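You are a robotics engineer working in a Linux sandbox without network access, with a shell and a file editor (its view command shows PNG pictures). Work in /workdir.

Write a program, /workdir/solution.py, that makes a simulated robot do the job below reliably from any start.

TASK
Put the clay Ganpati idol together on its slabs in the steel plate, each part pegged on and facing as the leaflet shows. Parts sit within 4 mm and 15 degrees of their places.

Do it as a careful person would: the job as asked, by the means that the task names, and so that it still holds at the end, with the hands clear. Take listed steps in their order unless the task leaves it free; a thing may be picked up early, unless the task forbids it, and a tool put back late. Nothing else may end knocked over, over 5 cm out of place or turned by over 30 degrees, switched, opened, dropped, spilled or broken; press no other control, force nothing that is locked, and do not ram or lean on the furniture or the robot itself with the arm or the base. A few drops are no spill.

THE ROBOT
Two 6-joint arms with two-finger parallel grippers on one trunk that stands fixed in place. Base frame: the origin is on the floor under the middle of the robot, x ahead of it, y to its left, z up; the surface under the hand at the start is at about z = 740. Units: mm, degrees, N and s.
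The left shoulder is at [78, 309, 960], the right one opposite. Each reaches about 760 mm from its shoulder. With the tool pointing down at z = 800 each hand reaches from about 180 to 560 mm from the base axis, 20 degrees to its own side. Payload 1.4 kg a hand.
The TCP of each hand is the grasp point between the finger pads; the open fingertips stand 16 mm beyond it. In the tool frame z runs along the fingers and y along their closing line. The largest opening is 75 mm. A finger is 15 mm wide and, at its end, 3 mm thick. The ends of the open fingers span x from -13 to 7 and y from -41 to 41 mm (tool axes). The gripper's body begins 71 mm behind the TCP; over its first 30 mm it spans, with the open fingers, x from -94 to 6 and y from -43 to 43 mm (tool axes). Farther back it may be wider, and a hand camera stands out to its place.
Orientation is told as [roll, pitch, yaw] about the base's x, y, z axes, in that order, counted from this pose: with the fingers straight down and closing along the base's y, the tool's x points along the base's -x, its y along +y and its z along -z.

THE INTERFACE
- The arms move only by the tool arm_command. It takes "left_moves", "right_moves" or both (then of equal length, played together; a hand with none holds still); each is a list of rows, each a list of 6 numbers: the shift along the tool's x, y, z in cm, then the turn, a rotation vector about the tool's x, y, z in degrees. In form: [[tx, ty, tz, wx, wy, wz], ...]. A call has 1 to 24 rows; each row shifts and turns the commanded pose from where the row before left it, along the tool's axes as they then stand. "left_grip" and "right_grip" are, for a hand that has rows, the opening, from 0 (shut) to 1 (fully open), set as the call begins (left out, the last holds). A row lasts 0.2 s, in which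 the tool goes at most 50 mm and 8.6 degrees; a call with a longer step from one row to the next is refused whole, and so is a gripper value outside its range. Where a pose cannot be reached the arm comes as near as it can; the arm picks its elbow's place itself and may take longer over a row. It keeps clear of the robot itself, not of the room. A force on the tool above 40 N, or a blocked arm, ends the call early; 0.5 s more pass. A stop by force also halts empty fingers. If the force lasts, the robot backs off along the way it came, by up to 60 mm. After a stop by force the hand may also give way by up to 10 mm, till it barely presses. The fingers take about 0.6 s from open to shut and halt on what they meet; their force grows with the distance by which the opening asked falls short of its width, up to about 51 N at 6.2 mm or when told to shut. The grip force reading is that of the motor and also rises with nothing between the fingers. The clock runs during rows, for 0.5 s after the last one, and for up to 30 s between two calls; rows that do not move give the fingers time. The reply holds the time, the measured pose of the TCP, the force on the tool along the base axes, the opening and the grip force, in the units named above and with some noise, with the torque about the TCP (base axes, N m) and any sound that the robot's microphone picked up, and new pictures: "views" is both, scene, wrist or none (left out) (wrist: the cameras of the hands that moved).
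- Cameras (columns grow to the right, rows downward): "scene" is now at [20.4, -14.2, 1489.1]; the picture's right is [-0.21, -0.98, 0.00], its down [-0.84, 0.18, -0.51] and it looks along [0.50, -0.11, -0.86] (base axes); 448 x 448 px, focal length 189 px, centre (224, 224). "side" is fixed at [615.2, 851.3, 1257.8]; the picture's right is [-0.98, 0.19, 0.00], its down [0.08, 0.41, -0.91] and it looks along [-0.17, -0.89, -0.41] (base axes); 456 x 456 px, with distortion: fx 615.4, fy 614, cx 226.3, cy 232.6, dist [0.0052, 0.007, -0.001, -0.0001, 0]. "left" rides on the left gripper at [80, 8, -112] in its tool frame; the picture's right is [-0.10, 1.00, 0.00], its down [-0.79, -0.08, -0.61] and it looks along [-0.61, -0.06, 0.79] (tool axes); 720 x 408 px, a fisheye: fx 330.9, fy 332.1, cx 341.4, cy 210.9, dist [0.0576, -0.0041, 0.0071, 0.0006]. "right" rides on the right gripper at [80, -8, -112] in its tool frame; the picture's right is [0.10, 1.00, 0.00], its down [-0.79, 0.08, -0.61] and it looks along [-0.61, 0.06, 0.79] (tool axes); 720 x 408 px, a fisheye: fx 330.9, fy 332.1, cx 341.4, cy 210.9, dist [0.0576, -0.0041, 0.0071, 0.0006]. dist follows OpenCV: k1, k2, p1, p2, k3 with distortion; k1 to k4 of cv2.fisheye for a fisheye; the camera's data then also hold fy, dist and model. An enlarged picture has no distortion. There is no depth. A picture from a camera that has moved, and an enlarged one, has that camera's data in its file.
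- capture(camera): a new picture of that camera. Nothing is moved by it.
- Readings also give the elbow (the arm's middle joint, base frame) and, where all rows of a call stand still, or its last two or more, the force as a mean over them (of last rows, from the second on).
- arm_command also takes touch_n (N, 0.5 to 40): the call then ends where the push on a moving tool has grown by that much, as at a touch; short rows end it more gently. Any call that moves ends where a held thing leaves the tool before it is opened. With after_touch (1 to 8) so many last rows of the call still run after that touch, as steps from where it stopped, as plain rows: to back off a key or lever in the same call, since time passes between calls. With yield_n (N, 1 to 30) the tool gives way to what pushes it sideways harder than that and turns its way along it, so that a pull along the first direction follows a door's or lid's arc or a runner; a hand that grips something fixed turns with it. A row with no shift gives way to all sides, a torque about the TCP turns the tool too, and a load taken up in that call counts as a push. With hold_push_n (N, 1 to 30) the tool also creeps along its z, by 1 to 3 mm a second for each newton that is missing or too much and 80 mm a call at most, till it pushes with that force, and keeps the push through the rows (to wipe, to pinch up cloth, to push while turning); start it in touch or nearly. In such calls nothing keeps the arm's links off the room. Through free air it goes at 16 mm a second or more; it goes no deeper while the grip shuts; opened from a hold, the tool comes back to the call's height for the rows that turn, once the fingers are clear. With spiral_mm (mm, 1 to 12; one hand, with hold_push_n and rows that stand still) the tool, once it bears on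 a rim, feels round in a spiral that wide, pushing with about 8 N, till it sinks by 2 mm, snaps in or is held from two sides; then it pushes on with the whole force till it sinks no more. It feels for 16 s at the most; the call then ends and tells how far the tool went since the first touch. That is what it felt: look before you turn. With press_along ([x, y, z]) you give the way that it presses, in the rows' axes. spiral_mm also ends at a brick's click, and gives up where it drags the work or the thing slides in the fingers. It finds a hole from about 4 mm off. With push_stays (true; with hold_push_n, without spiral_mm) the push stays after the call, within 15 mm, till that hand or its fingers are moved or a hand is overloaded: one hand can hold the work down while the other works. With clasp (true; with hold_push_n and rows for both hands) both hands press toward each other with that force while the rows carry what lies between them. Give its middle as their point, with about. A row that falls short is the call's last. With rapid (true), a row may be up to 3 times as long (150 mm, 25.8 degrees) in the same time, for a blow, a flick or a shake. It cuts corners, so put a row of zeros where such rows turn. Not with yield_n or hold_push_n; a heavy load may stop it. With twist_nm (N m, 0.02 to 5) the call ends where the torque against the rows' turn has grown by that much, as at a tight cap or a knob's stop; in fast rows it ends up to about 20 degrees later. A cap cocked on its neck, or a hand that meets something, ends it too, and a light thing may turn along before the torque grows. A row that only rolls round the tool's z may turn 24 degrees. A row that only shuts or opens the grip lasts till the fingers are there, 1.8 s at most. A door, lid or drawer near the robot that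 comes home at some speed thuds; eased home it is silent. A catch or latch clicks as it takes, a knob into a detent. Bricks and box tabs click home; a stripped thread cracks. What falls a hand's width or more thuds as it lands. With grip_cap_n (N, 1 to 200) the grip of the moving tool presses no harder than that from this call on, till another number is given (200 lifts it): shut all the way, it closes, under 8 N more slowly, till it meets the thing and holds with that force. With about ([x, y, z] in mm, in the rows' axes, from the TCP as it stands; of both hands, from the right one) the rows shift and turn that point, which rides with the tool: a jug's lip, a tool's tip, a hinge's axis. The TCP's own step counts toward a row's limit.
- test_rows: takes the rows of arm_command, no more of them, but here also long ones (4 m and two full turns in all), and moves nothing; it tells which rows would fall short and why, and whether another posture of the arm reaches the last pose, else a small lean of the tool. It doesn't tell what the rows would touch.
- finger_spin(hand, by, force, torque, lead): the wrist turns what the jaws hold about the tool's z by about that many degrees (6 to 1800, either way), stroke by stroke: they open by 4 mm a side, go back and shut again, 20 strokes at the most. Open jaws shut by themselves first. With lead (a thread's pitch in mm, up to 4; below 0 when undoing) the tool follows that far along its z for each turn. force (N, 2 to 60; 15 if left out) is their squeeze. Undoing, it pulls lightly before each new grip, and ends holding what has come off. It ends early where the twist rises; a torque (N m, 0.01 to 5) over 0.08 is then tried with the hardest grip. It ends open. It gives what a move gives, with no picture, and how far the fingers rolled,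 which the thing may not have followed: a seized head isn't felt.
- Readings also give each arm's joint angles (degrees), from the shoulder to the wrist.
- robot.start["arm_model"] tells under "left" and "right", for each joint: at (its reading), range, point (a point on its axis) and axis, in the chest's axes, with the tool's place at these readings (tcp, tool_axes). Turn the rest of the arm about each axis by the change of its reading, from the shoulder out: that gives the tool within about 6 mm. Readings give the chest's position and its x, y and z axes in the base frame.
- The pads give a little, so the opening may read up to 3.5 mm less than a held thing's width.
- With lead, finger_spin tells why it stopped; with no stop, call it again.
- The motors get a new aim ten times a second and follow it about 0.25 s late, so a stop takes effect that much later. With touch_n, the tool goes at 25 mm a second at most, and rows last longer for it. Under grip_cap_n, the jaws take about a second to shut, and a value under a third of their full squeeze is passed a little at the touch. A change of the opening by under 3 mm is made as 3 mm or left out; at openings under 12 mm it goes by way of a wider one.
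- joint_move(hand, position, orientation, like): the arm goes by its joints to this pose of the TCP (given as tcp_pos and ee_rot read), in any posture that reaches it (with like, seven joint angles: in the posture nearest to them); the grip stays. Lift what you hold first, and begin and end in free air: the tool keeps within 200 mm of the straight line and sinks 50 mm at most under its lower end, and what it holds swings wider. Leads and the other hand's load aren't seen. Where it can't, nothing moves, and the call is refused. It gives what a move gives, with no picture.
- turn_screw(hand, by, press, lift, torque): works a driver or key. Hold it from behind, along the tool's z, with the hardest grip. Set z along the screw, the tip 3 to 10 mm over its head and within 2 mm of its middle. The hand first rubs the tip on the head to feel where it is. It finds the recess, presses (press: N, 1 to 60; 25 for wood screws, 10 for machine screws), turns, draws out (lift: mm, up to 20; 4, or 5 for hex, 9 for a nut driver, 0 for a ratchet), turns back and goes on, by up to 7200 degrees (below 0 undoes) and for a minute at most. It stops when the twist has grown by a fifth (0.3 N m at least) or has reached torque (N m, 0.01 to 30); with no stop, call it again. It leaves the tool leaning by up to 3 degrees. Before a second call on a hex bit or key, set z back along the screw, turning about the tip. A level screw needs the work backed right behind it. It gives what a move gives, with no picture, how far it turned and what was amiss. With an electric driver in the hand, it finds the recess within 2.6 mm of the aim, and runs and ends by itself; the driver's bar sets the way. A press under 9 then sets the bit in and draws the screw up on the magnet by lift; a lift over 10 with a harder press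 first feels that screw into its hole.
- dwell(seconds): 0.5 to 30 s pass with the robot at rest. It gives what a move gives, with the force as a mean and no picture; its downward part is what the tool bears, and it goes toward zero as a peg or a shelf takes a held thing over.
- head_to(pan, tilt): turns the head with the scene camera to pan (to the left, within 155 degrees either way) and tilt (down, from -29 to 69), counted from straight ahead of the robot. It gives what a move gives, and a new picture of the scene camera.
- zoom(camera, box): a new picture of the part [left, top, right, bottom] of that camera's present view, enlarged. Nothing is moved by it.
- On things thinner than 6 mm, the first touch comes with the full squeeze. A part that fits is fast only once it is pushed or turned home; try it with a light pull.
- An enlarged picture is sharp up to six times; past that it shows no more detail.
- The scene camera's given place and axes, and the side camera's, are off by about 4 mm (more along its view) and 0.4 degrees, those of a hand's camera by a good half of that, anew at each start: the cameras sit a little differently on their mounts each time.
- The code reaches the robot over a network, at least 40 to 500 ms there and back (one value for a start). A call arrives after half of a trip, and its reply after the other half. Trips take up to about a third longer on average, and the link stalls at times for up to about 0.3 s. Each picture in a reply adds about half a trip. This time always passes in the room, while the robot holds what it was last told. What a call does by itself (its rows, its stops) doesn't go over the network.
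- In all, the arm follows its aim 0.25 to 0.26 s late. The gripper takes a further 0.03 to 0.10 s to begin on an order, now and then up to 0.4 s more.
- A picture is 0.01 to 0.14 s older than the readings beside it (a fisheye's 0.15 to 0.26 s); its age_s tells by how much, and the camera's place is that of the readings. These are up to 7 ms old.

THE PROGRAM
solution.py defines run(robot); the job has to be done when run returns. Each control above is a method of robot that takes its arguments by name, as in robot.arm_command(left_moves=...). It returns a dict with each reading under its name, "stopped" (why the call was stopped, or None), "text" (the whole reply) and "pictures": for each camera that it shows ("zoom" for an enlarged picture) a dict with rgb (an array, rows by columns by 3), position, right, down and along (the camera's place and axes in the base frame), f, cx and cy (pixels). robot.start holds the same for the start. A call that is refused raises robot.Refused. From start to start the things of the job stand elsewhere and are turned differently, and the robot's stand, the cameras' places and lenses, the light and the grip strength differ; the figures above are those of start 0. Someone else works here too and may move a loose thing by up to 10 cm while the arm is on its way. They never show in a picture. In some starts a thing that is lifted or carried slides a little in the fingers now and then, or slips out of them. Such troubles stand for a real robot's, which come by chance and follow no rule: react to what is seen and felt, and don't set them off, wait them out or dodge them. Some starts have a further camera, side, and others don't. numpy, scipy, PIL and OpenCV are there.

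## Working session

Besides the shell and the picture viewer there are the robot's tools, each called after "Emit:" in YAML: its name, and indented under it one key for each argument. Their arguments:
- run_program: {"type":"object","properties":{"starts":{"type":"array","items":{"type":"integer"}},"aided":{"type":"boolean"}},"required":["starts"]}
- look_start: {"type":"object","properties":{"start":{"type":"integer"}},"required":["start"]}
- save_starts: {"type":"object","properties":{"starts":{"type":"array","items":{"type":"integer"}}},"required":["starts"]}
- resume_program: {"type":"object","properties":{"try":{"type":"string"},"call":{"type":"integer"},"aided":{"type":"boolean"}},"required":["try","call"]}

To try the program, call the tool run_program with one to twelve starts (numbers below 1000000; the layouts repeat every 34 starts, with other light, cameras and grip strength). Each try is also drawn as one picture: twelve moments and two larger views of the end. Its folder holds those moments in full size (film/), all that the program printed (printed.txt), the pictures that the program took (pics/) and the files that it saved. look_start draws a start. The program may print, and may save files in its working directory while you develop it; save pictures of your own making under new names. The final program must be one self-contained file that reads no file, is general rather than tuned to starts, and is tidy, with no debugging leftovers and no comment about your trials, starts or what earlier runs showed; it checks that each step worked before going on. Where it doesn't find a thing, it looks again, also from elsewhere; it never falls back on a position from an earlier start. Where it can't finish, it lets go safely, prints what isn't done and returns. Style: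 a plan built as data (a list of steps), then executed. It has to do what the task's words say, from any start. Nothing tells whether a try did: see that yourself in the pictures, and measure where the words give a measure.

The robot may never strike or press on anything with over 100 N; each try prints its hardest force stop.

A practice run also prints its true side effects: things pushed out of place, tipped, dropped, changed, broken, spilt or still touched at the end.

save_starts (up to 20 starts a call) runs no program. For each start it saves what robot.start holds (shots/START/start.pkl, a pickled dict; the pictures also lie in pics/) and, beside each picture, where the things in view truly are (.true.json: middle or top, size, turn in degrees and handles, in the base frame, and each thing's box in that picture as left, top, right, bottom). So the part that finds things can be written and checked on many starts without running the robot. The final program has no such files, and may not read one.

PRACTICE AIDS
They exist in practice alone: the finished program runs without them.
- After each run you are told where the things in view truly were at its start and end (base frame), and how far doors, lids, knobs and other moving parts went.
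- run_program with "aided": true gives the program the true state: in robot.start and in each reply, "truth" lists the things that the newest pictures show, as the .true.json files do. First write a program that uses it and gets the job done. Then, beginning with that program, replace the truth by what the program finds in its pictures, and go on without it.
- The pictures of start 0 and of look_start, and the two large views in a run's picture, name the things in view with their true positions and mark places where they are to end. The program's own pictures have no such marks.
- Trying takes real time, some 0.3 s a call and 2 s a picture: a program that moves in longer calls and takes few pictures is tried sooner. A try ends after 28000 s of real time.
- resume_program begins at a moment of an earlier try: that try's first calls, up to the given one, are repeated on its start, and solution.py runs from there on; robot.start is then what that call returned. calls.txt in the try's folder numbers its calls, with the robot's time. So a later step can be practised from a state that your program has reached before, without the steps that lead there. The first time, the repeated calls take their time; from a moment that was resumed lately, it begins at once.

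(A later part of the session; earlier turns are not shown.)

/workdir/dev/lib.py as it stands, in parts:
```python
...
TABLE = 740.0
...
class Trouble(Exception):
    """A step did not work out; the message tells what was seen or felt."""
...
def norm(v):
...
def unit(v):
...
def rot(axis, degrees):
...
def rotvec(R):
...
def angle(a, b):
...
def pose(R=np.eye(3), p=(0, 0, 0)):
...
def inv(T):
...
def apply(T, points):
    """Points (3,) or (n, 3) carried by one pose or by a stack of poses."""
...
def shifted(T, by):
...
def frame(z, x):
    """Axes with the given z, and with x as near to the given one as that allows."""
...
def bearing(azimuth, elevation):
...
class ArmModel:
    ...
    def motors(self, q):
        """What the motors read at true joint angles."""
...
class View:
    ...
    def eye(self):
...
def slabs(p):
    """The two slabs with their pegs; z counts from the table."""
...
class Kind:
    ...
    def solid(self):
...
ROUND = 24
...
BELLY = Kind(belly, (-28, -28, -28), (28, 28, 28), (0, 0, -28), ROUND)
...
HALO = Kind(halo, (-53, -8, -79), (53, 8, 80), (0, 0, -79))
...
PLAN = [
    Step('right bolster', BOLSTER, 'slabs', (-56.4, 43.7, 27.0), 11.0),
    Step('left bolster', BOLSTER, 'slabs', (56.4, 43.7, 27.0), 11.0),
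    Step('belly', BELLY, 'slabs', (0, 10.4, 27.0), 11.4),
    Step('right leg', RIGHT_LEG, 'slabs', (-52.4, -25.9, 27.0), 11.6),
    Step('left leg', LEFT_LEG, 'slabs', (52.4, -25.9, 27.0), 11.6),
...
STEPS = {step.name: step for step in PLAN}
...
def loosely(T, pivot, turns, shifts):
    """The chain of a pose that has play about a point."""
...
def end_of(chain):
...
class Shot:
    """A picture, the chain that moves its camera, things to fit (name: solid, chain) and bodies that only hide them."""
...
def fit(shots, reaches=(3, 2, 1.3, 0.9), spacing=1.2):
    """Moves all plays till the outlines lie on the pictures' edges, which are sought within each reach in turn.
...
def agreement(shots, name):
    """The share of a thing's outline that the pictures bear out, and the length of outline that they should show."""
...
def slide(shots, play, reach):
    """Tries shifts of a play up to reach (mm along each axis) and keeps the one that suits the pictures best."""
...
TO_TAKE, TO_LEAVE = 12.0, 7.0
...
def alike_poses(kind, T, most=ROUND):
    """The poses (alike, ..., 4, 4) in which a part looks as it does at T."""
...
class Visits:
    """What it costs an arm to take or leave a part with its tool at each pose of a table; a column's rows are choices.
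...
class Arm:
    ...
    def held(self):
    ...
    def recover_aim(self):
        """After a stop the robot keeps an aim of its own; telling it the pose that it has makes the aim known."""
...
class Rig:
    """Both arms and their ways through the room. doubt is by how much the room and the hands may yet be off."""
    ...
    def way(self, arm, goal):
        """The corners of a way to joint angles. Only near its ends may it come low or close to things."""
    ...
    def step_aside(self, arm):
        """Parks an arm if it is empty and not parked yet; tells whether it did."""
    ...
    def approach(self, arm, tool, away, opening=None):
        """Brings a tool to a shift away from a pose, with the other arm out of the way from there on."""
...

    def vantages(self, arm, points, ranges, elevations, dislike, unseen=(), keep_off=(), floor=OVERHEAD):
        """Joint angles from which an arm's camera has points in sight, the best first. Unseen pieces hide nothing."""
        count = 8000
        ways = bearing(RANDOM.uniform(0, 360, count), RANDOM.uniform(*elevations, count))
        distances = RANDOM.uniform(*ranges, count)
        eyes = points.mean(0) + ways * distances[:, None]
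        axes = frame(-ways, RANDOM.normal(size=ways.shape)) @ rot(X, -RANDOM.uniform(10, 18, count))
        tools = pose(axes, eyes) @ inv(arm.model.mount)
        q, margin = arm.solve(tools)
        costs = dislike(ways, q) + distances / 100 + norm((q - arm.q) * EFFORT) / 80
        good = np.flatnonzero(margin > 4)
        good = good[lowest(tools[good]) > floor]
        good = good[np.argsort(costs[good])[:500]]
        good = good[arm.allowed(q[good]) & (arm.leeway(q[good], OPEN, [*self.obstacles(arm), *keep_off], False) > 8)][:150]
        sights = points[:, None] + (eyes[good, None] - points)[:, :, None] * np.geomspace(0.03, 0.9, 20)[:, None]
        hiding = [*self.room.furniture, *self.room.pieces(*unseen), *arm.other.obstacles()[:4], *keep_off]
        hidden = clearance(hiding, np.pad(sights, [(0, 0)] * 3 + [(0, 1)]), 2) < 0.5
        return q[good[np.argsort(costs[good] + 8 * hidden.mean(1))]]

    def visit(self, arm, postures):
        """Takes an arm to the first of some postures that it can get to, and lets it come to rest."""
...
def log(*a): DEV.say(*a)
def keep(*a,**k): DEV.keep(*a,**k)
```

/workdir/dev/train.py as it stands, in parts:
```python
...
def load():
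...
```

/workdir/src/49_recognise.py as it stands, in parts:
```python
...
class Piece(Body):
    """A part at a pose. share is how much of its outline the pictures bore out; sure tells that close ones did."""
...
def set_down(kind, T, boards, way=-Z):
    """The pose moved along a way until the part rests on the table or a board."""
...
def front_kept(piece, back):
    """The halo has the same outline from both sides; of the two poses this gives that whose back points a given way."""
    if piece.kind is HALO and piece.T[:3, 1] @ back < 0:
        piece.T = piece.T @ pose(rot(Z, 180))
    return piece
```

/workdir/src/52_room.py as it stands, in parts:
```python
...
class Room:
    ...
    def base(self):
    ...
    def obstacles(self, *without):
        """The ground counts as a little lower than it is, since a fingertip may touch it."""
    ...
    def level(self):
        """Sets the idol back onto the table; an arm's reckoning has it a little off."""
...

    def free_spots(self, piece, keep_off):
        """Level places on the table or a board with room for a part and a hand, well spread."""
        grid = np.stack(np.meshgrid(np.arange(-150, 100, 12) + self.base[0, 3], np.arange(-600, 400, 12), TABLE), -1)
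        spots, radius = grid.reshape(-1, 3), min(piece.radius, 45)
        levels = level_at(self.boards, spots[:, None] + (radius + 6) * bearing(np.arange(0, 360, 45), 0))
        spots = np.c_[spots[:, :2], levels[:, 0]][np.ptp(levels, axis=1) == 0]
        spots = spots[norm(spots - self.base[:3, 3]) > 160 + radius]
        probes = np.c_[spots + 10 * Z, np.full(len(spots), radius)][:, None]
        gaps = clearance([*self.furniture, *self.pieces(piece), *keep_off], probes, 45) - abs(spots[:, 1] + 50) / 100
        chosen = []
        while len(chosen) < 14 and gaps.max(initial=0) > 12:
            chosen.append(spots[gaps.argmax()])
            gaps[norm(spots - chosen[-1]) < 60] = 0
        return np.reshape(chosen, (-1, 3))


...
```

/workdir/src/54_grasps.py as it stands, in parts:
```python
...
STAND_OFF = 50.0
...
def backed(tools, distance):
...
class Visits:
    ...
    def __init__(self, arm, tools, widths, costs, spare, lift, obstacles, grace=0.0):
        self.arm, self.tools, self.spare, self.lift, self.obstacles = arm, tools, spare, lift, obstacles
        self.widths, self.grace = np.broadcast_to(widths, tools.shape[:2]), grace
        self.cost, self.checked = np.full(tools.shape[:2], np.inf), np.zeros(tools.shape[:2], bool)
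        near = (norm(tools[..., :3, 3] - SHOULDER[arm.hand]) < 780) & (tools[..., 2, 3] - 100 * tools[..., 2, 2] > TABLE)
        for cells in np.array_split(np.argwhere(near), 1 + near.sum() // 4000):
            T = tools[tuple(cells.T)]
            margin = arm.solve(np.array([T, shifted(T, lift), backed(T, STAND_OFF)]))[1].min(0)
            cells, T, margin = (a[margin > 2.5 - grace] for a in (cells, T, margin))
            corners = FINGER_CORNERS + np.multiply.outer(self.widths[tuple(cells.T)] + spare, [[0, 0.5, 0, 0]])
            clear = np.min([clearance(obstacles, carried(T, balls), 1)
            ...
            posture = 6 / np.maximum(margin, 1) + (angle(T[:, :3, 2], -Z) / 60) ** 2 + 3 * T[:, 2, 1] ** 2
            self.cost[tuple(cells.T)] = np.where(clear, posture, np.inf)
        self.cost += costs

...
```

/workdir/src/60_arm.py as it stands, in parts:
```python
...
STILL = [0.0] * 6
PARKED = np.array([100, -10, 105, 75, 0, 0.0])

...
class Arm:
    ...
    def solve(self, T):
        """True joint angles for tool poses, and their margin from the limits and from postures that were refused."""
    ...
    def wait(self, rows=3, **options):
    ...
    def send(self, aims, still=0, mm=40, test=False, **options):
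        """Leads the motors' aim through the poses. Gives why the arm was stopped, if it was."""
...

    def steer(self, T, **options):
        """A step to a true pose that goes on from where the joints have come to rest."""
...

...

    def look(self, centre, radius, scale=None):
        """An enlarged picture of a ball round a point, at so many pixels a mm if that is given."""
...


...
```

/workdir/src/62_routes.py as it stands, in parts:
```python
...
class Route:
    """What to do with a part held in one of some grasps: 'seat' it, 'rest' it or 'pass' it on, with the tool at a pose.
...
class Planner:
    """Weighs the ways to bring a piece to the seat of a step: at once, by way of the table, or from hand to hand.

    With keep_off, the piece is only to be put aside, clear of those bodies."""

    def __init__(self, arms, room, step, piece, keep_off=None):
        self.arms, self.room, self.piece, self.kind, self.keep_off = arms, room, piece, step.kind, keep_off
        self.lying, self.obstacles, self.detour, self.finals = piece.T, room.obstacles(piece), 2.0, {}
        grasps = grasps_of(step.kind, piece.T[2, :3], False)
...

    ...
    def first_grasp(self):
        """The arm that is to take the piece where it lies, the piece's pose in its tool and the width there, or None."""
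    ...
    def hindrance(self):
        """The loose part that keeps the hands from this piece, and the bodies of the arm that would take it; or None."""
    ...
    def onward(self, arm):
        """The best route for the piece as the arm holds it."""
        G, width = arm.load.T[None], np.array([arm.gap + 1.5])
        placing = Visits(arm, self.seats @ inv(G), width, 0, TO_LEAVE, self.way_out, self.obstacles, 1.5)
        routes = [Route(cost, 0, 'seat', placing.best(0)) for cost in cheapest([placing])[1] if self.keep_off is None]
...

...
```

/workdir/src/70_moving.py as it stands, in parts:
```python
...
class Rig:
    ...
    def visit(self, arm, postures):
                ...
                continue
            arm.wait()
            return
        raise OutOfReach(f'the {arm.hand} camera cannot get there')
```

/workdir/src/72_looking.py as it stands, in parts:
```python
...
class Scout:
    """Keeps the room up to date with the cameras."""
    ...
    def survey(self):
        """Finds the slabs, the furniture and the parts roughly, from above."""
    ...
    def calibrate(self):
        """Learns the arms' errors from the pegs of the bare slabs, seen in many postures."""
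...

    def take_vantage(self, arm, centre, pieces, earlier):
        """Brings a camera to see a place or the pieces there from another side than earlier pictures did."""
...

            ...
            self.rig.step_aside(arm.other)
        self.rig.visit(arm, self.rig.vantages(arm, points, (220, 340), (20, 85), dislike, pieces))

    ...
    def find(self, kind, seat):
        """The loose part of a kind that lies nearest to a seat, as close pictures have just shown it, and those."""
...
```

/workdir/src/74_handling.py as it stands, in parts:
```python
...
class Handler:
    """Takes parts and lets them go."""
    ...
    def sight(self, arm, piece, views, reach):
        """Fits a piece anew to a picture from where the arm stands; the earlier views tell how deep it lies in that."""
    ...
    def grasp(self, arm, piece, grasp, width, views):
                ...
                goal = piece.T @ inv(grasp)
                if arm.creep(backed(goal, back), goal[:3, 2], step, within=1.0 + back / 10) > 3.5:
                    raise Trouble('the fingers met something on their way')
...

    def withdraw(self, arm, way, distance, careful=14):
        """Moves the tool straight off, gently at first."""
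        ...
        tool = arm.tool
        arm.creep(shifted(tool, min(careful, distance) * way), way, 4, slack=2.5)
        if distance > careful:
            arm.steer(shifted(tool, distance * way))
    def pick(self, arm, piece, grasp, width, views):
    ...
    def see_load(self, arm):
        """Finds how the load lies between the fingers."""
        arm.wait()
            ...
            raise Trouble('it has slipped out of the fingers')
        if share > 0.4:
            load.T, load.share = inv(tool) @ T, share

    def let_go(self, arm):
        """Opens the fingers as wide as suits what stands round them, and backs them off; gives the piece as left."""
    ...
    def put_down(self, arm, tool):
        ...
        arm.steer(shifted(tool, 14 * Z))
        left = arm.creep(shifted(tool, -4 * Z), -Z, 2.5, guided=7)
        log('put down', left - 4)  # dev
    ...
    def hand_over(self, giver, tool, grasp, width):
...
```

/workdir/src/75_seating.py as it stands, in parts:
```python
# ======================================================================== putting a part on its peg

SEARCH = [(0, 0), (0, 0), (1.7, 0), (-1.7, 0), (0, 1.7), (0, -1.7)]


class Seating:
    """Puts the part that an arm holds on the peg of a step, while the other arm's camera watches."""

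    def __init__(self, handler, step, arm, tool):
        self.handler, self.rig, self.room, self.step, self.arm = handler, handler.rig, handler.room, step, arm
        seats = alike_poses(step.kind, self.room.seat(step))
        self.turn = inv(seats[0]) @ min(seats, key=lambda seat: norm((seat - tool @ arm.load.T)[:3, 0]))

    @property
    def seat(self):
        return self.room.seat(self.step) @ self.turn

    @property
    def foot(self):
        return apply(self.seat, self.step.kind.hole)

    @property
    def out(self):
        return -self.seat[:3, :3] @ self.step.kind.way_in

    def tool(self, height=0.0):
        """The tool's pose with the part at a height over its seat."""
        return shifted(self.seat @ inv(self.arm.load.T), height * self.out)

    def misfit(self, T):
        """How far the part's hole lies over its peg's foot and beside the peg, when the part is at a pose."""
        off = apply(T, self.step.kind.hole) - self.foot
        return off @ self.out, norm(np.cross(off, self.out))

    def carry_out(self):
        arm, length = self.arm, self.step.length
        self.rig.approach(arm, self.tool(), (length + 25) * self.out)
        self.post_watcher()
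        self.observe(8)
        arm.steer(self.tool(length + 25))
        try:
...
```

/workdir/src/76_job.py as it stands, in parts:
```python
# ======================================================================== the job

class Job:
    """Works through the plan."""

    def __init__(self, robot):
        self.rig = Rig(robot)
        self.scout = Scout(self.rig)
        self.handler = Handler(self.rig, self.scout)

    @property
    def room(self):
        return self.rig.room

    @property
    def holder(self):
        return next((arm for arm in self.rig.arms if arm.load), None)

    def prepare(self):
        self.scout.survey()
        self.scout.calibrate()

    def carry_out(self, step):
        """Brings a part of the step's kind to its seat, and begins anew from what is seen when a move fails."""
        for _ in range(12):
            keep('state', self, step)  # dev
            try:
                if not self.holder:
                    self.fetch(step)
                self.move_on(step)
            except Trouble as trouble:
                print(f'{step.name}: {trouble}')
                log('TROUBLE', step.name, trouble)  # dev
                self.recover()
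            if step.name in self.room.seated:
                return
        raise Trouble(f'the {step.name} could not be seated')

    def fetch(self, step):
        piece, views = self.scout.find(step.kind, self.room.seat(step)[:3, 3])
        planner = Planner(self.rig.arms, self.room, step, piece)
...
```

```bash
cd /workdir && python - <<'E'
import re
p='src/60_arm.py'; s=open(p).read()
a=s.index("    def steer(self, T, **options):"); b=s.index("    def look(self, centre")
s=s[:a]+'''    def steer(self, T, mm=14, since=None, bias=0.0):
        """A straight step to a true pose. The aim leads each joint that is to move by what its friction takes."""
        q = self.model.solve(T)[0]
        lead = FRICTION * np.tanh(3 * (q - (self.q if since is None else since)) / FRICTION)
        stopped = self.send([fk(self.hand, self.model.motors(q) + lead + bias)], mm=mm)
        if stopped:
            raise Trouble(f'the {self.hand} arm was stopped: {stopped}')

    def creep(self, goal, way, step, within=np.inf, guided=0.0, give=3.5):
        """Goes along a line to a goal in short steps, till it trails by give; tells how far short of it the tool is.

        It gets within so many mm of the line before the goal, or before a last stretch on which something guides it."""
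        def on_line(short):
            return shifted(goal, -short * way)

        told, bias, waits = (goal - self.tool)[:3, 3] @ way, np.zeros(6), 0
        for count in range(60):
            off = (goal - self.tool)[:3, 3]
            left, aside = off @ way, norm(np.cross(off, way))
            keep('creep', left, aside, left - told, self.force)  # dev
            free = left > guided - 1 or not guided
            linger = free and left < guided + 1 and aside > within and waits < 5
            if left - told > give:
                self.steer(shifted(self.tool, 0.5 * way), 2, self.model.solve(shifted(self.tool, 0.5 * way))[0])
                break
            if left < 0.7 and not linger:
                break
            if count and free:
                bias += 0.2 * (self.model.solve(on_line(left))[0] - self.q)
            since = None if free else self.model.solve(on_line(told))[0]
            waits += linger
            told -= 0 if linger else min(step, left - guided if left > guided + 1 else left)
            self.steer(on_line(told), max(step / 2, 1), since, bias)
        return left

    def settle(self):
        """Waits till the arm is at rest."""
        for _ in range(4):
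            before = self.tool
            self.wait(2)
            if norm((self.tool - before)[:3, 3]) < 0.6:
                break

'''+s[b:]
s=s.replace("PARKED = ","FRICTION = np.array([0.19, 0.4, 0.26, 0.22, 0.25, 0.25])\nPARKED = ")
open(p,'w').write(s)

p='src/54_grasps.py'; s=open(p).read()
s=s.replace('''            margin = arm.solve(np.array([T, shifted(T, lift), backed(T, STAND_OFF)]))[1].min(0)
            cells, T, margin = (a[margin > 2.5 - grace] for a in (cells, T, margin))
''','''            q, margin = arm.solve(np.array([T, shifted(T, lift), backed(T, STAND_OFF)]))
            cells, T, elbow, margin = (a[margin.min(0) > 2.5 - grace] for a in (cells, T, q[0, :, 2], margin.min(0)))
''')
s=s.replace('''            self.cost[tuple(cells.T)] = np.where(clear, posture, np.inf)''','''            self.cost[tuple(cells.T)] = np.where(clear, posture + (np.maximum(70 - elbow, 0) / 20) ** 2, np.inf)''')
open(p,'w').write(s)

p='src/74_handling.py'; s=open(p).read()
s=s.replace("arm.wait()\n","arm.settle()\n")
s=s.replace("step, within=1.0 + back / 10) > 3.5","step, 1.0 + back / 10, give=5) > 3.5")
s=s.replace('''        arm.creep(shifted(tool, min(careful, distance) * way), way, 4, slack=2.5)
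''','''        arm.creep(shifted(tool, min(careful, distance) * way), way, 3.5, give=8)
''')
s=s.replace("arm.creep(shifted(tool, -4 * Z), -Z, 2.5, guided=7)","arm.creep(shifted(tool, -4 * Z), -Z, 2.5, guided=8)")
open(p,'w').write(s)
E
sed -i 's/            arm.wait()$/            arm.settle()/' src/70_moving.py; grep -n "wait(" src/*.py | grep -v 99_ | cut -c1-140
```

```text
src/60_arm.py:106:    def wait(self, rows=3, **options):
src/60_arm.py:112:            reply = self.wait(1)
src/60_arm.py:188:            self.wait(2)
src/70_moving.py:55:            arm.wait(1, grip=opening)
src/70_moving.py:69:                arm.wait(1, grip=opening)
src/74_handling.py:44:            arm.wait(3, grip=0, grip_cap_n=GRIP)
src/74_handling.py:45:            arm.wait(2)
src/74_handling.py:48:                arm.wait(1, grip=width + TO_TAKE)
src/74_handling.py:105:        arm.wait(2, grip=openings[np.argmax(gaps)])
src/75_seating.py:69:        arm.wait()
src/76_job.py:66:            arm.wait(1)
```

```bash
cd /workdir && python - <<'E'
import json
for s in range(0,20,2):
    t=json.load(open(f'shots/{s}/pics/000_scene.true.json'))
    if s==0: print(json.dumps(t)[:900])
    T=t if isinstance(t,list) else t.get('things',t)
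    print(s,[(x['name'][-9:],x.get('turn')) for x in T if any(k in x['name'] for k in('belly','crown','modak','slab','base','olster'))])
E
```

```text
{"time_s": 0.0, "things": [{"name": "idol base", "centre": [475.0, -196.0, 760.0], "size": [300.0, 300.0, 40.0], "yaw": -89.0, "tilt": 0, "foot_top_z": [740.0, 780.0], "box": [209, 189, 274, 244]}, {"name": "belly ball", "centre": [478.0, 40.0, 780.0], "size": [56.0, 56.0, 56.0], "yaw": -90.0, "tilt": 0, "foot_top_z": [752.0, 808.0], "box": [184, 215, 197, 228]}, {"name": "chest piece", "centre": [479.0, -447.0, 773.0], "size": [81.0, 44.0, 42.0], "yaw": -78.0, "tilt": 0, "foot_top_z": [752.0, 794.0], "box": [284, 197, 301, 208]}, {"name": "right leg", "centre": [274.0, 16.0, 759.0], "size": [65.0, 70.0, 34.0], "yaw": 156.0, "tilt": 25, "foot_top_z": [726.0, 793.0], "box": [193, 256, 212, 272]}, {"name": "blessing arm", "centre": [333.0, 289.0, 764.0], "size": [23.0, 64.0, 48.0], "yaw": 82.0, "tilt": 0, "foot_top_z": [740.0, 788.0], "box": [126, 257, 137, 272]}, {"name": "bolster", "cent
0 [('idol base', None), ('elly ball', None), ('bolster', None), ('bolster', None), ('crown', None), ('tle modak', None)]
2 [('idol base', None), ('elly ball', None), ('bolster', None), ('bolster', None), ('crown', None), ('tle modak', None)]
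4 [('idol base', None), ('elly ball', None), ('bolster', None), ('bolster', None), ('crown', None), ('tle modak', None)]
6 [('idol base', None), ('elly ball', None), ('bolster', None), ('bolster', None), ('crown', None), ('tle modak', None)]
8 [('idol base', None), ('elly ball', None), ('bolster', None), ('bolster', None), ('crown', None), ('tle modak', None)]
10 [('idol base', None), ('elly ball', None), ('bolster', None), ('bolster', None), ('crown', None), ('tle modak', None)]
12 [('idol base', None), ('elly ball', None), ('bolster', None), ('bolster', None), ('crown', None), ('tle modak', None)]
14 [('idol base', None), ('elly ball', None), ('bolster', None), ('bolster', None), ('crown', None), ('tle modak', None)]
16 [('idol base', None), ('elly ball', None), ('bolster', None), ('bolster', None), ('crown', None), ('tle modak', None)]
18 [('idol base', None), ('elly ball', None), ('bolster', None), ('bolster', None), ('crown', None), ('tle modak', None)]
```

```bash
cd /workdir && python - <<'E'
import json
for s in range(0,20,1):
    T=json.load(open(f'shots/{s}/pics/000_scene.true.json'))['things']
    print(s,[(x['name'][-5:],x.get('yaw')) for x in T if any(k in x['name'] for k in('belly','crown','modak','slab','base','olster'))])
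E
```

```text
0 [(' base', -89.0), (' ball', -90.0), ('lster', -9.0), ('lster', -23.0), ('crown', -91.0), ('modak', 117.0)]
1 [(' base', -88.0), (' ball', -90.0), ('lster', -97.0), ('lster', -86.0), ('crown', -130.0), ('modak', -126.0)]
2 [(' base', -92.0), (' ball', -90.0), ('lster', 70.0), ('lster', -86.0), ('crown', -90.0), ('modak', -156.0)]
3 [(' base', -90.0), (' ball', -90.0), ('lster', 9.0), ('lster', 79.0), ('crown', 111.0), ('modak', -162.0)]
4 [(' base', -89.0), (' ball', -90.0), ('lster', 63.0), ('lster', -86.0), ('crown', -90.0), ('modak', -176.0)]
5 [(' base', -88.0), (' ball', -90.0), ('lster', 96.0), ('lster', -21.0), ('crown', -90.0), ('modak', -99.0)]
6 [(' base', -90.0), (' ball', -90.0), ('lster', 178.0), ('lster', -83.0), ('crown', -87.0), ('modak', -105.0)]
7 [(' base', -90.0), (' ball', -90.0), ('lster', -31.0), ('lster', 4.0), ('crown', 102.0), ('modak', 80.0)]
8 [(' base', -89.0), (' ball', -90.0), ('lster', -174.0), ('lster', -7.0), ('crown', -90.0), ('modak', -88.0)]
9 [(' base', -90.0), (' ball', -90.0), ('lster', 57.0), ('lster', -5.0), ('crown', -89.0), ('modak', 106.0)]
10 [(' base', -90.0), (' ball', -90.0), ('lster', -127.0), ('lster', -86.0), ('crown', 172.0), ('modak', -73.0)]
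11 [(' base', -90.0), (' ball', -88.0), ('lster', -114.0), ('lster', -164.0), ('crown', -41.0), ('modak', 174.0)]
12 [(' base', -90.0), (' ball', -90.0), ('lster', 13.0), ('lster', 3.0), ('crown', -90.0), ('modak', 177.0)]
13 [(' base', -91.0), (' ball', -90.0), ('lster', 153.0), ('lster', -119.0), ('crown', -90.0), ('modak', -11.0)]
14 [(' base', -89.0), (' ball', -91.0), ('lster', 108.0), ('lster', -75.0), ('crown', -167.0), ('modak', -90.0)]
15 [(' base', -89.0), (' ball', -90.0), ('lster', -176.0), ('lster', -34.0), ('crown', -93.0), ('modak', -26.0)]
16 [(' base', -93.0), (' ball', -92.0), ('lster', -135.0), ('lster', -86.0), ('crown', -90.0), ('modak', 33.0)]
17 [(' base', -92.0), (' ball', -90.0), ('lster', 113.0), ('lster', 39.0), ('crown', -90.0), ('modak', -11.0)]
18 [(' base', -90.0), (' ball', -90.0), ('lster', 118.0), ('lster', -88.0), ('crown', -92.0), ('modak', -91.0)]
19 [(' base', -90.0), (' ball', -90.0), ('lster', -176.0), ('lster', -102.0), ('crown', 76.0), ('modak', 124.0)]
```

View /workdir/start0/pics/000_side.png

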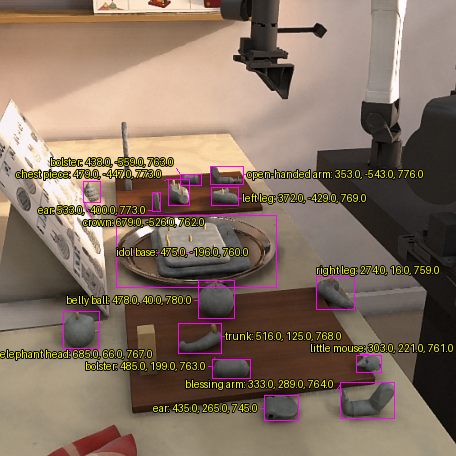

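```bash
cd /workdir && cat dev/show.py && python - <<'E'
import sys; sys.path.insert(0,'dev')
from data import *
import cv2
ims=[]
for d in ('runs/015_start5','runs/015_start9'):
    L=load(d); on=False
    for e in L:
        if e['_name']=='state': on=e['step']=='belly'
        if on and e['_name'] in('confirm','sight','observe'):
            for sh in e['shots'][-2:]:
                im=cv2.imdecode(sh['view']['jpg'],1); ims.append(cv2.resize(im,(300,300)))
ims=ims[:6]+ims[-6:]+ims[16:22]
cv2.imwrite('tmp/a.png',np.vstack([np.hstack(ims[i:i+6]) for i in range(0,18,6)])[...,::-1])
E
```

```text
"""python dev/show.py run n1 n2 ...: draws the fits logged at those call numbers;  c a b: creep lines"""
import sys; sys.path.insert(0,'/workdir/dev')
from data import *
import lib
def body(t): return Body(getattr(lib,t[0]).solid,t[1])
def view_of(d):
    v=View(cv2.imdecode(d['jpg'],1),d['T'],d['f'],d['c']); v.hand=d['hand']; v.hidden_by=[body(t) for t in d['hidden']]; return v
def shot_of(s):
    sh=Shot(view_of(s['view']),(),{n:(getattr(lib,k).solid,(T,)) for n,(k,T) in s['things'].items()},[body(t) for t in s['blockers']]); sh.trace(1.5); return sh
def draw(sh,size=380):
    im=sh.picture.rgb.copy(); k=size/im.shape[1]; im=cv2.resize(im,(size,size),interpolation=cv2.INTER_AREA if k<1 else cv2.INTER_LINEAR)
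    for n in sh.rims:
        _,_,uv,d=sh.traced(n); m,s=nearest_edges(sh.picture,uv,d,.9)
        for p,a in zip(uv,(s>.2)&(abs(m)<.8)): cv2.circle(im,tuple((p*k*16-8).astype(int)),10,(0,255,0) if a else (255,0,0),-1,cv2.LINE_AA,4)
    return im
def sheet(ims,cols=4,out='/workdir/tmp/a.png'):
    cols=min(cols,len(ims)); ims=ims+[ims[0]*0]*(-len(ims)%cols); cv2.imwrite(out,np.concatenate([np.concatenate(ims[i:i+cols],1) for i in range(0,len(ims),cols)])[...,::-1])
if __name__=='__main__':
    L=load('/workdir/runs/'+sys.argv[1])
    if sys.argv[2]=='c':
        for e in L:
            if e['_name']=='creep' and int(sys.argv[3])<=e['_n']<=int(sys.argv[4]): l,a,p,f=e['v']; print(e['_n'],'%.1f'%l,a,'%.1f'%p,f)
    else:
        ims=[]
        for e in L:
            if 'shots' in e and str(e['_n']) in sys.argv[2:]:
                for s in e['shots'][-2:]: im=draw(shot_of(s)); cv2.putText(im,'%d %s'%(e['_n'],e['_name']),(4,14),0,.45,(255,255,0)); ims.append(im)
        sheet(ims)
```

View /workdir/tmp/a.png

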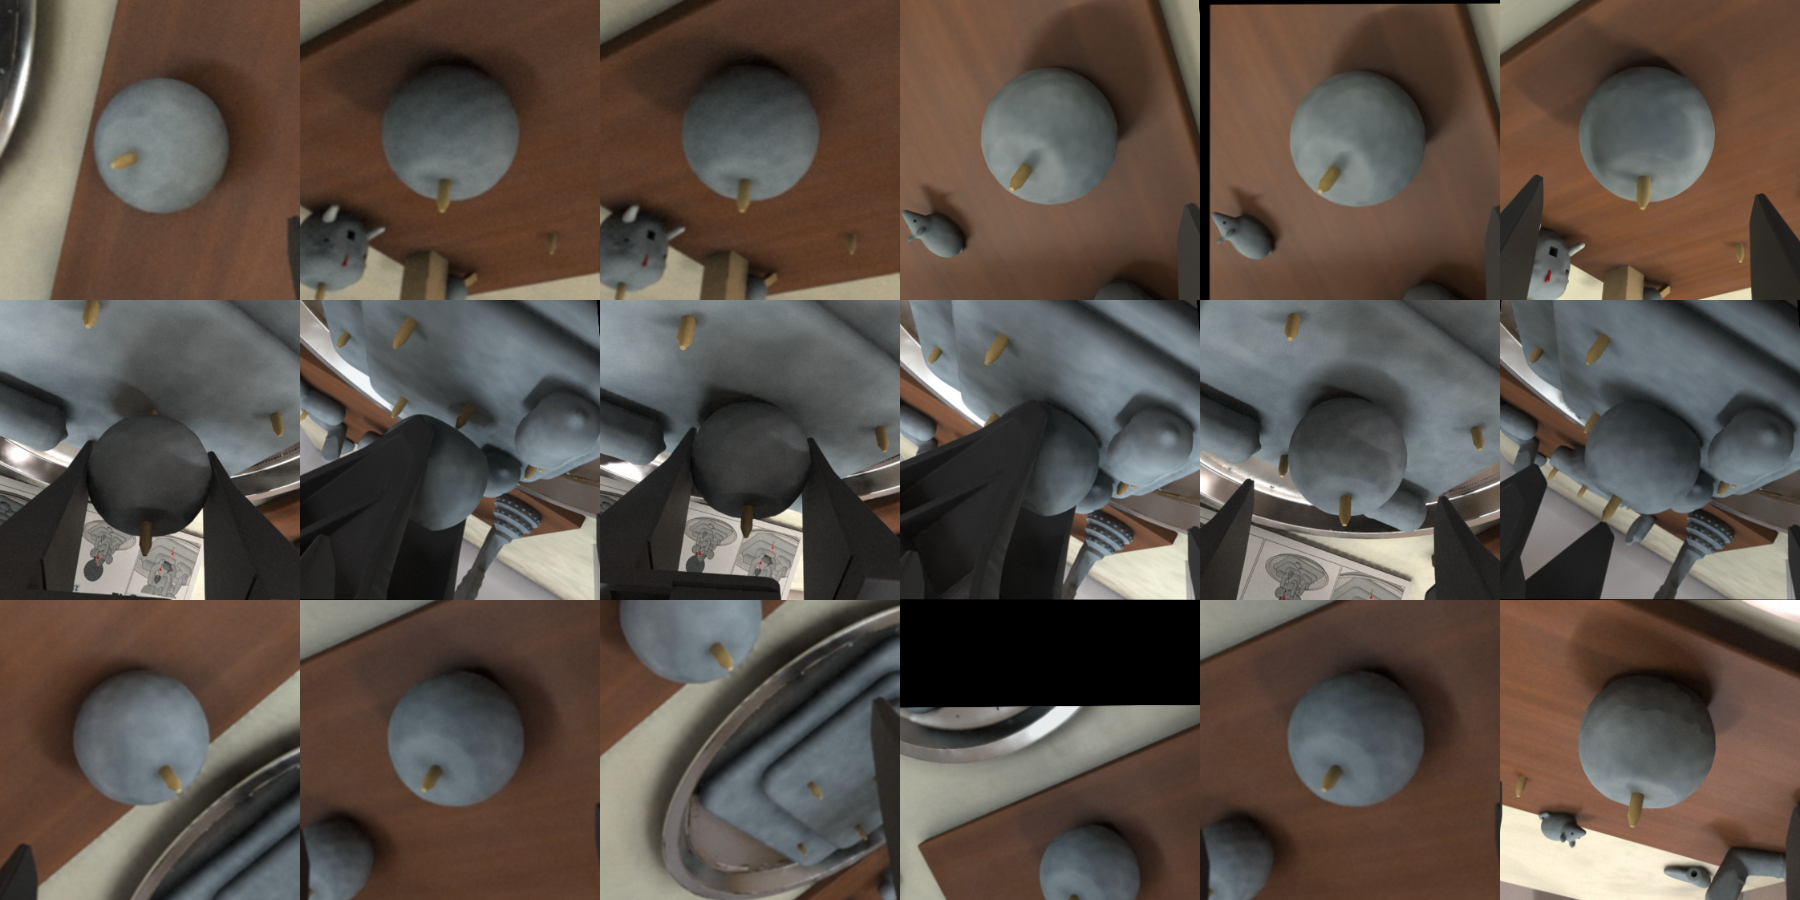

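```bash
cd /workdir && python - <<'E'
p='src/52_room.py'; s=open(p).read()
s=s.replace('''    def free_spots(self''','''    def place(self, step):
        """Where the leaflet has a part, counted from the slabs."""
        bearer = self.place(STEPS[step.on]) if step.on in STEPS else self.base
        axes = self.base[:3, :3] @ rot(Z, step.yaw)
        return pose(axes, apply(bearer, step.peg) - axes @ step.kind.hole)

    def astray(self, step):
        """By how many mm a seated part or one of its pegs is off its place, and by how many degrees it is turned."""
        T, place = self.seated[step.name].T, self.place(step)
        points = np.array([step.kind.solid.centre, *(other.peg for other in PLAN if other.on == step.name)])
        turned = norm(rotvec((alike_poses(step.kind, T) @ inv(place))[:, :3, :3])).min()
        return (norm(apply(T, points) - apply(place, points)).max(),
                angle(T[:3, 2], place[:3, 2]) if step.kind.alike == ROUND else turned)

    def free_spots(self''')
open(p,'w').write(s)

p='src/49_recognise.py'; s=open(p).read()
s=s.replace('''    """The halo has the same outline from both sides; of the two poses this gives that whose back points a given way."""
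    if piece.kind is HALO and piece.T[:3, 1] @ back < 0:
        piece.T = piece.T @ pose(rot(Z, 180))
''','''    """The outlines of the halo and the belly don't tell their fronts; this takes their backs to point a given way."""
    if piece.kind in (HALO, BELLY):
        turns = piece.T @ pose(rot(Z, np.arange(0, 360, 180 if piece.kind is HALO else 1)))
        piece.T = turns[(turns[:, :3, 1] @ back).argmax()]
''')
open(p,'w').write(s)

p='src/62_routes.py'; s=open(p).read()
s=s.replace('''        placing = Visits(arm, self.seats @ inv(G), width, 0, TO_LEAVE''','''        turning = np.minimum(angle(self.seats[..., :3, 1], self.seats[0, 0, :3, 1]) / 4, 5) * (self.kind is BELLY)
        placing = Visits(arm, self.seats @ inv(G), width, turning, TO_LEAVE''')
s=s.replace("def __init__(self, arms, room, step, piece, keep_off=None):","def __init__(self, arms, room, step, piece, detour, keep_off=None):")
s=s.replace("room.obstacles(piece), 2.0, {}","room.obstacles(piece), detour, {}")
s=s.replace('''    With keep_off, the piece''','''    detour is what a change of grasp costs. With keep_off, the piece''')
open(p,'w').write(s)

p='src/72_looking.py'; s=open(p).read()
s+='''
    def fit_idol(self, views, pivot, reach, doubted=(), holder=None):
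        """Fits the seated parts and a holder's load to pictures, in the first one's reckoning; gives their shares."""
        room, idol = self.room, loosely(np.eye(4), pivot, (0.4, 0.4, 0.7), reach / 3)
        things = {}
        for name, piece in room.seated.items():
            play = (0, 0) if name == 'slabs' else ((2, 2, 6), 1.2) if name in doubted else ((0.8, 0.8, 2), 0.4)
            things[name] = piece.solid, (*idol, *loosely(piece.T, apply(piece.T, piece.kind.hole), *play))
        if holder:
            things['load'] = holder.load.solid, (holder.tool, *loosely(holder.load.T, (0, 0, 4), (2, 4, 2), (2, 1, 2)))
        shots = [Shot(view, () if view is views[0] else loosely(view.T, pivot, 0.4, reach / 2), things, room.loose)
                 for view in views]
        for shot in shots if reach > 4 else []:
            slide([shot], shot.camera[1] if shot is not shots[0] else idol[1], reach)
        fit(shots, (3, 2.5, 2, 1.3, 0.9, 0.9))
        log('fitted', 'idol', idol[1].x, 'cam', *(shot.camera[1].x[3:] for shot in shots[1:]),  # dev
            *((name, things[name][1][-2].x) for name in ([*doubted] + ['load'] * bool(holder))[-1:]))  # dev
        keep('observe', shots)  # dev
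        for name, piece in room.seated.items():
            piece.T = end_of(things[name][1])
        if holder:
            holder.load.T = inv(holder.tool) @ end_of(things['load'][1])
        return {name: agreement(shots, name) for name in things}

    def review(self, doubted):
        """Looks at the idol from several sides; gives the shares of its parts."""
        centre, views = apply(self.room.base, (0, 0, 60)), []
        for arm in self.rig.arms:
            for _ in range(0 if arm.load else 2):
                self.take_vantage(arm, centre, list(self.room.seated.values()), views, (260, 380), (12, 60))
                views.append(arm.look(centre, 135, 2))
        shares = self.fit_idol(views, centre, 8, doubted)
        self.room.level()
        return shares
'''
s=s.replace("def take_vantage(self, arm, centre, pieces, earlier):","def take_vantage(self, arm, centre, pieces, earlier, ranges=(220, 340), elevations=(20, 85)):")
s=s.replace("points, (220, 340), (20, 85), dislike","points, ranges, elevations, dislike")
open(p,'w').write(s)

p='src/74_handling.py'; s=open(p).read()
s=s.replace('''        """Finds how the load lies between the fingers."""''','''        """Finds how the load lies between the fingers; tells by how many mm it has slid."""''')
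s=s.replace('''        if share > 0.4:
            load.T, load.share = inv(tool) @ T, share
''','''        if share < 0.4:
            return 0.0
        slid = norm(apply(inv(tool) @ T, load.solid.points) - apply(load.T, load.solid.points)).mean()
        load.T, load.share = inv(tool) @ T, share
        return slid
''')
open(p,'w').write(s)

open('src/75_seating.py','w').write('''# ======================================================================== putting a part on its peg

SEARCH = [(0, 0), (0, 0), (1.7, 0), (-1.7, 0), (0, 1.7), (0, -1.7)]


class Seating:
    """Puts the part that an arm holds on the peg of a step, while the other arm's camera watches."""

    def __init__(self, handler, step, arm, tool):
        self.handler, self.rig, self.room, self.step, self.arm = handler, handler.rig, handler.room, step, arm
        seats = alike_poses(step.kind, self.room.seat(step))
        self.turn = inv(seats[0]) @ min(seats, key=lambda seat: norm((seat - tool @ arm.load.T)[:3, 0]))

    @property
    def seat(self):
        return self.room.seat(self.step) @ self.turn

    @property
    def foot(self):
        return apply(self.seat, self.step.kind.hole)

    @property
    def out(self):
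        return -self.seat[:3, :3] @ self.step.kind.way_in

    def tool(self, height=0.0):
        """The tool's pose with the part at a height over its seat."""
        return shifted(self.seat @ inv(self.arm.load.T), height * self.out)

    def misfit(self):
        """How far the held part's hole lies over its peg's foot and beside the peg, and by how much the part is turned."""
        T = self.arm.held.T
        off = apply(T, self.step.kind.hole) - self.foot
        return off @ self.out, norm(np.cross(off, self.out)), norm(rotvec((T @ inv(self.seat))[:3, :3]))

    def carry_out(self):
        arm, handler, name, clear = self.arm, self.handler, self.step.name, self.step.length + 25
        self.rig.approach(arm, self.tool(), clear * self.out)
        if handler.see_load(arm) > 3.5:
            raise Trouble('it has slid in the fingers')
        self.post_watcher()
        self.observe(8)
        arm.steer(self.tool(clear))
        try:
            if not any(self.lower(frame(self.out, X) @ [*offset, 0]) for offset in SEARCH):
                raise Trouble('it does not go onto its peg')
        except Trouble:
            if arm.gap > 1.5:
                handler.withdraw(arm, self.out, clear - self.misfit()[0])
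            raise
        self.room.seated[name] = piece = handler.let_go(arm)
        piece.sure = True
        piece.share = self.observe(3)
        self.room.level()

    def post_watcher(self):
        """Brings the other camera to where it sees the peg from the side, and across the first one's line of sight."""
        arm, out = self.arm, self.out
        own_way = unit((self.tool() @ arm.model.mount)[:3, 3] - self.foot)
        ring = 7 * bearing(np.arange(0, 360, 120), 0) @ frame(out, X).T
        points = np.concatenate([self.foot + height * out + ring for height in (5, self.step.length + 5)])
        holder = [*arm.obstacles(self.tool())[:4], *arm.obstacles(backed(self.tool(), STAND_OFF))[:4]]
        self.rig.visit(arm.other, self.rig.vantages(
            arm.other, points, (190, 380), (6, 60), lambda ways, _: 4 * (ways @ own_way) ** 2 + 5 * (ways @ out) ** 2,
            keep_off=holder, floor=TABLE + 45))

    def observe(self, reach):
        """Fits the idol and the part to a picture from each hand; gives the part's share."""
        arm, name = self.arm, self.step.name
        arm.settle()
        part = arm.held if arm.load else self.room.seated[name]
        centre = (self.foot + part.centre) / 2
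        radius = max(norm(part.centre - centre) + part.radius + 8, 72)
        views = [hand.look(centre, radius, 2.6 if radius < 90 else 2) for hand in (arm, arm.other)]
        shares = self.handler.scout.fit_idol(views, self.foot, reach, [name], arm if arm.load else None)
        log('shares', shares['load' if arm.load else name][0], shares[self.step.on][0],  # dev
            np.array(self.misfit() if arm.load else self.room.astray(self.step)))  # dev
        return shares['load' if arm.load else name][0]

    def lower(self, offset):
        """One try to slide the part onto its peg; tells whether it went home."""
        arm, length = self.arm, self.step.length
        above = self.misfit()[0] > length + 7
        arm.creep(self.tool(length + 7), -self.out if above else self.out, 6 if above else 3, 1.5, give=8)
        if self.observe(3) < 0.4:
            raise Trouble('it does not lie in the fingers as it did')
        left = arm.creep(shifted(self.tool(-1), offset), -self.out, 2.2, 0.7, length + 2.5)
        log('lowered', left - 1)  # dev
        self.observe(3)
        height, beside, _ = self.misfit()
        return height < 3 and beside < 2.5
''')
s=open('src/72_looking.py').read().replace("for name in ([*doubted] + ['load'] * bool(holder))[-1:]))","for name in (['load'] if holder else [*doubted][-1:])))")
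open('src/72_looking.py','w').write(s)

open('src/76_job.py','w').write('''# ======================================================================== the job

class Job:
    """Works through the plan."""

    def __init__(self, robot):
        self.rig = Rig(robot)
        self.scout = Scout(self.rig)
        self.handler = Handler(self.rig, self.scout)
        self.planner = None

    @property
    def room(self):
        return self.rig.room

    @property
    def holder(self):
        return next((arm for arm in self.rig.arms if arm.load), None)

    def prepare(self):
        self.scout.survey()
        self.scout.calibrate()

    def carry_out(self, step):
        """Brings a part of the step's kind to its seat, and begins anew from what is seen when a move fails."""
        picks = seatings = 0
        for _ in range(20):
            keep('state', self, step)  # dev
            try:
                if not self.holder:
                    picks += 1
                    self.fetch(step, 2.0 * picks)
                self.move_on(step)
                if step.name in self.room.seated:
                    seatings += 1
                    return self.check(step, *((2.6, 8) if seatings < 3 else (4, 15)))
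            except Trouble as trouble:
                print(f'{step.name}: {trouble}')
                log('TROUBLE', step.name, trouble)  # dev
                self.recover()
            if step.name in self.room.seated:
                return None
        raise Trouble(f'the {step.name} could not be seated')

    def fetch(self, step, detour):
        """Takes the step's part, or else a part that keeps the hands from it."""
        piece, views = self.scout.find(step.kind, self.room.seat(step)[:3, 3])
        planner = Planner(self.rig.arms, self.room, step, piece, detour)
        choice = planner.first_grasp()
        if not choice and (hindrance := planner.hindrance()):
            piece, views = self.scout.find(hindrance[0].kind, hindrance[0].centre)
            its_step = next(other for other in PLAN if other.kind is piece.kind)
            planner = Planner(self.rig.arms, self.room, its_step, piece, detour, hindrance[1])
            choice = planner.first_grasp()
        if not choice:
            raise Trouble('there is no way to take it')
        arm, grasp, width = choice
        log('PICK', piece.kind.shape.__name__, arm.hand, round(width), round(angle((piece.T @ inv(grasp))[:3, 2], -Z)))  # dev
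        self.planner = planner
        self.handler.pick(arm, piece, grasp, width, views)

    def move_on(self, step):
        arm = self.holder
        route = self.planner.onward(arm) or Route(0, 0, 'rest', self.planner.lying @ inv(arm.load.T))
        if route.action == 'seat':
            Seating(self.handler, step, arm, route.tool).carry_out()
        elif route.action == 'rest':
            self.handler.put_down(arm, route.tool)
        else:
            self.handler.hand_over(arm, route.tool, route.onward, route.width)

    def check(self, step, mm, degrees):
        """Counts a part as loose again unless it sits within bounds, at the first look or at a closer one."""
        def sits():
            return piece.share > 0.5 and np.less(self.room.astray(step), (mm, degrees)).all()

        piece = self.room.seated[step.name]
        if not sits():
            piece.share = self.scout.review([step.name])[step.name][0]
            log('reviewed', piece.share, np.array(self.room.astray(step)))  # dev
        if not sits():
            self.room.loose.append(self.room.seated.pop(step.name))
            raise Trouble('it does not sit as it should')

    def recover(self):
        for arm in self.rig.arms:
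            arm.recover_aim()
            arm.wait(1)
            if arm.load and arm.gap < 1.5:
                self.room.loose.append(Piece(arm.load.kind, set_down(arm.load.kind, arm.held.T, self.room.levels)))
                arm.load = None

    def finish(self):
        """Puts down what is held, checks the idol, takes the hands away and tells what is not done."""
        shares = self.scout.review(self.room.seated)
        log('FINAL', *(f'\\n  {step.name} {shares[step.name][0]:.2f} {shares[step.name][1]:.0f} {np.array(self.room.astray(step))}'  # dev
                       for step in PLAN if step.name in self.room.seated))  # dev
        for arm in self.rig.arms:
            self.rig.step_aside(arm)


def run(robot):
    job = Job(robot)
    try:
        job.prepare()
        for step in PLAN:
            job.carry_out(step)
        job.finish()
    except Trouble as trouble:
        print(trouble)
''')
E
grep -n "Planner(" tmp/rt2.py tmp/d4.py; sed -i 's/Planner(\([a-z]*\),\([a-z]*\),\([a-z]*\),\([a-z]*\))/Planner(\1,\2,\3,\4,2.)/' tmp/rt2.py tmp/d4.py; python mk.py && python -c "
import sys; sys.path.insert(0,'dev'); import lib"; cat tmp/rt2.py; free -m
```

```text
tmp/rt2.py:4:    L=[]; DEV.say=lambda *a:L.append(a); P=Planner(A,room,st,p,keep); f=P.first_grasp(); o=''
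tmp/d4.py:25:        P=Planner(A,room,st,p); print(st.name,p.T[:3,3],'tilt %.0f yaw %.0f'%(angle(p.T[:3,2],Z),np.degrees(np.arctan2(p.T[1,0],p.T[0,0]))),len(P.grasps))
from rt import *
import resource
def do(A,room,st,p,keep=None,depth=0):
    L=[]; DEV.say=lambda *a:L.append(a); P=Planner(A,room,st,p,keep); f=P.first_grasp(); o=''
    if f is None:
        h=P.hindrance()
        if h is None or depth>1: return 'FAIL'
        o='[%s:%s]'%(h[0].kind.shape.__name__[:5],do(A,room,[s for s in PLAN if s.kind is h[0].kind][0],h[0],h[1],depth+1))
        return o if 'FAIL' in o else o+do(A,room,st,p,keep,depth+1)
    arm,G,w=f; b=min([(c,'' if a[0]=='direct' else x[0]) for a in L for c,x in a[-1]]); o='%s%.0f%s'%(arm.hand[0].upper(),*b)
    if b[0]>30 or keep is not None:
        arm.load=Piece(p.kind,G); arm.gap=w-1.5; r=P.onward(arm); arm.load=None; arm.gap=75
        if r.action=='rest':
            p.T=r.tool@G
            if keep is None: o+='>'+(do(A,room,st,p,None,depth+1) if depth<2 else 'FAIL')
    return o
for s in map(int,sys.argv[1:]):
    room,A=world(s); out=[]; t=time.process_time()
    for st in PLAN:
        c=[p for p in room.loose if p.kind is st.kind]; p=min(c,key=lambda p:norm(p.centre-room.seat(st)[:3,3]))
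        out.append(st.kind.shape.__name__[:4]+':'+do(A,room,st,p))
        room.loose.remove(p); p.T=room.seat(st); room.seated[st.name]=p
    print(s,'%.0fs %dMB'%(time.process_time()-t,resource.getrusage(0).ru_maxrss/1024),*out,flush=True)
               total        used        free      shared  buff/cache   available
Mem:            3984         356        3540          13         313        3627
Swap:              0           0           0
```

```bash
cd /workdir && sed -i 's/Planner(A,room,st,p,keep)/Planner(A,room,st,p,2.,keep)/' tmp/rt2.py && sed -i 's/Planner(A,room,st,p)/Planner(A,room,st,p,2.)/' tmp/d4.py && (python tmp/rt2.py 0 4 & python tmp/rt2.py 5 6; wait)
```

```text
5 64s 261MB bols:L4 bols:R3 bell:R1 righ:R4 left:R4 mous:R6 ches:R1 bles:L6 open:R6 head:L4 trun:L14r ear:L12p ear:R2 crow:R5 moda:R5 halo:R11r
0 80s 264MB bols:L8r bols:R3 bell:R1 righ:L8 left:R4 mous:L11r ches:R1 bles:L8r open:R5 head:L12r trun:L13p ear:R2 ear:L15p crow:R11 moda:R5 halo:R15r
6 68s 276MB bols:L7 bols:R3 bell:R1 righ:R5 left:R4 mous:L8 ches:R2 bles:R6 open:R6 head:L4r trun:R17p ear:R5 ear:L15p crow:R5 moda:R5 halo:R11r
4 60s 276MB bols:R7 bols:R3 bell:R1 righ:L18p left:R4 mous:L8 ches:R1 bles:R4 open:R6 head:R2 trun:L20p ear:L6 ear:R4 crow:R5 moda:R5 halo:R12
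```

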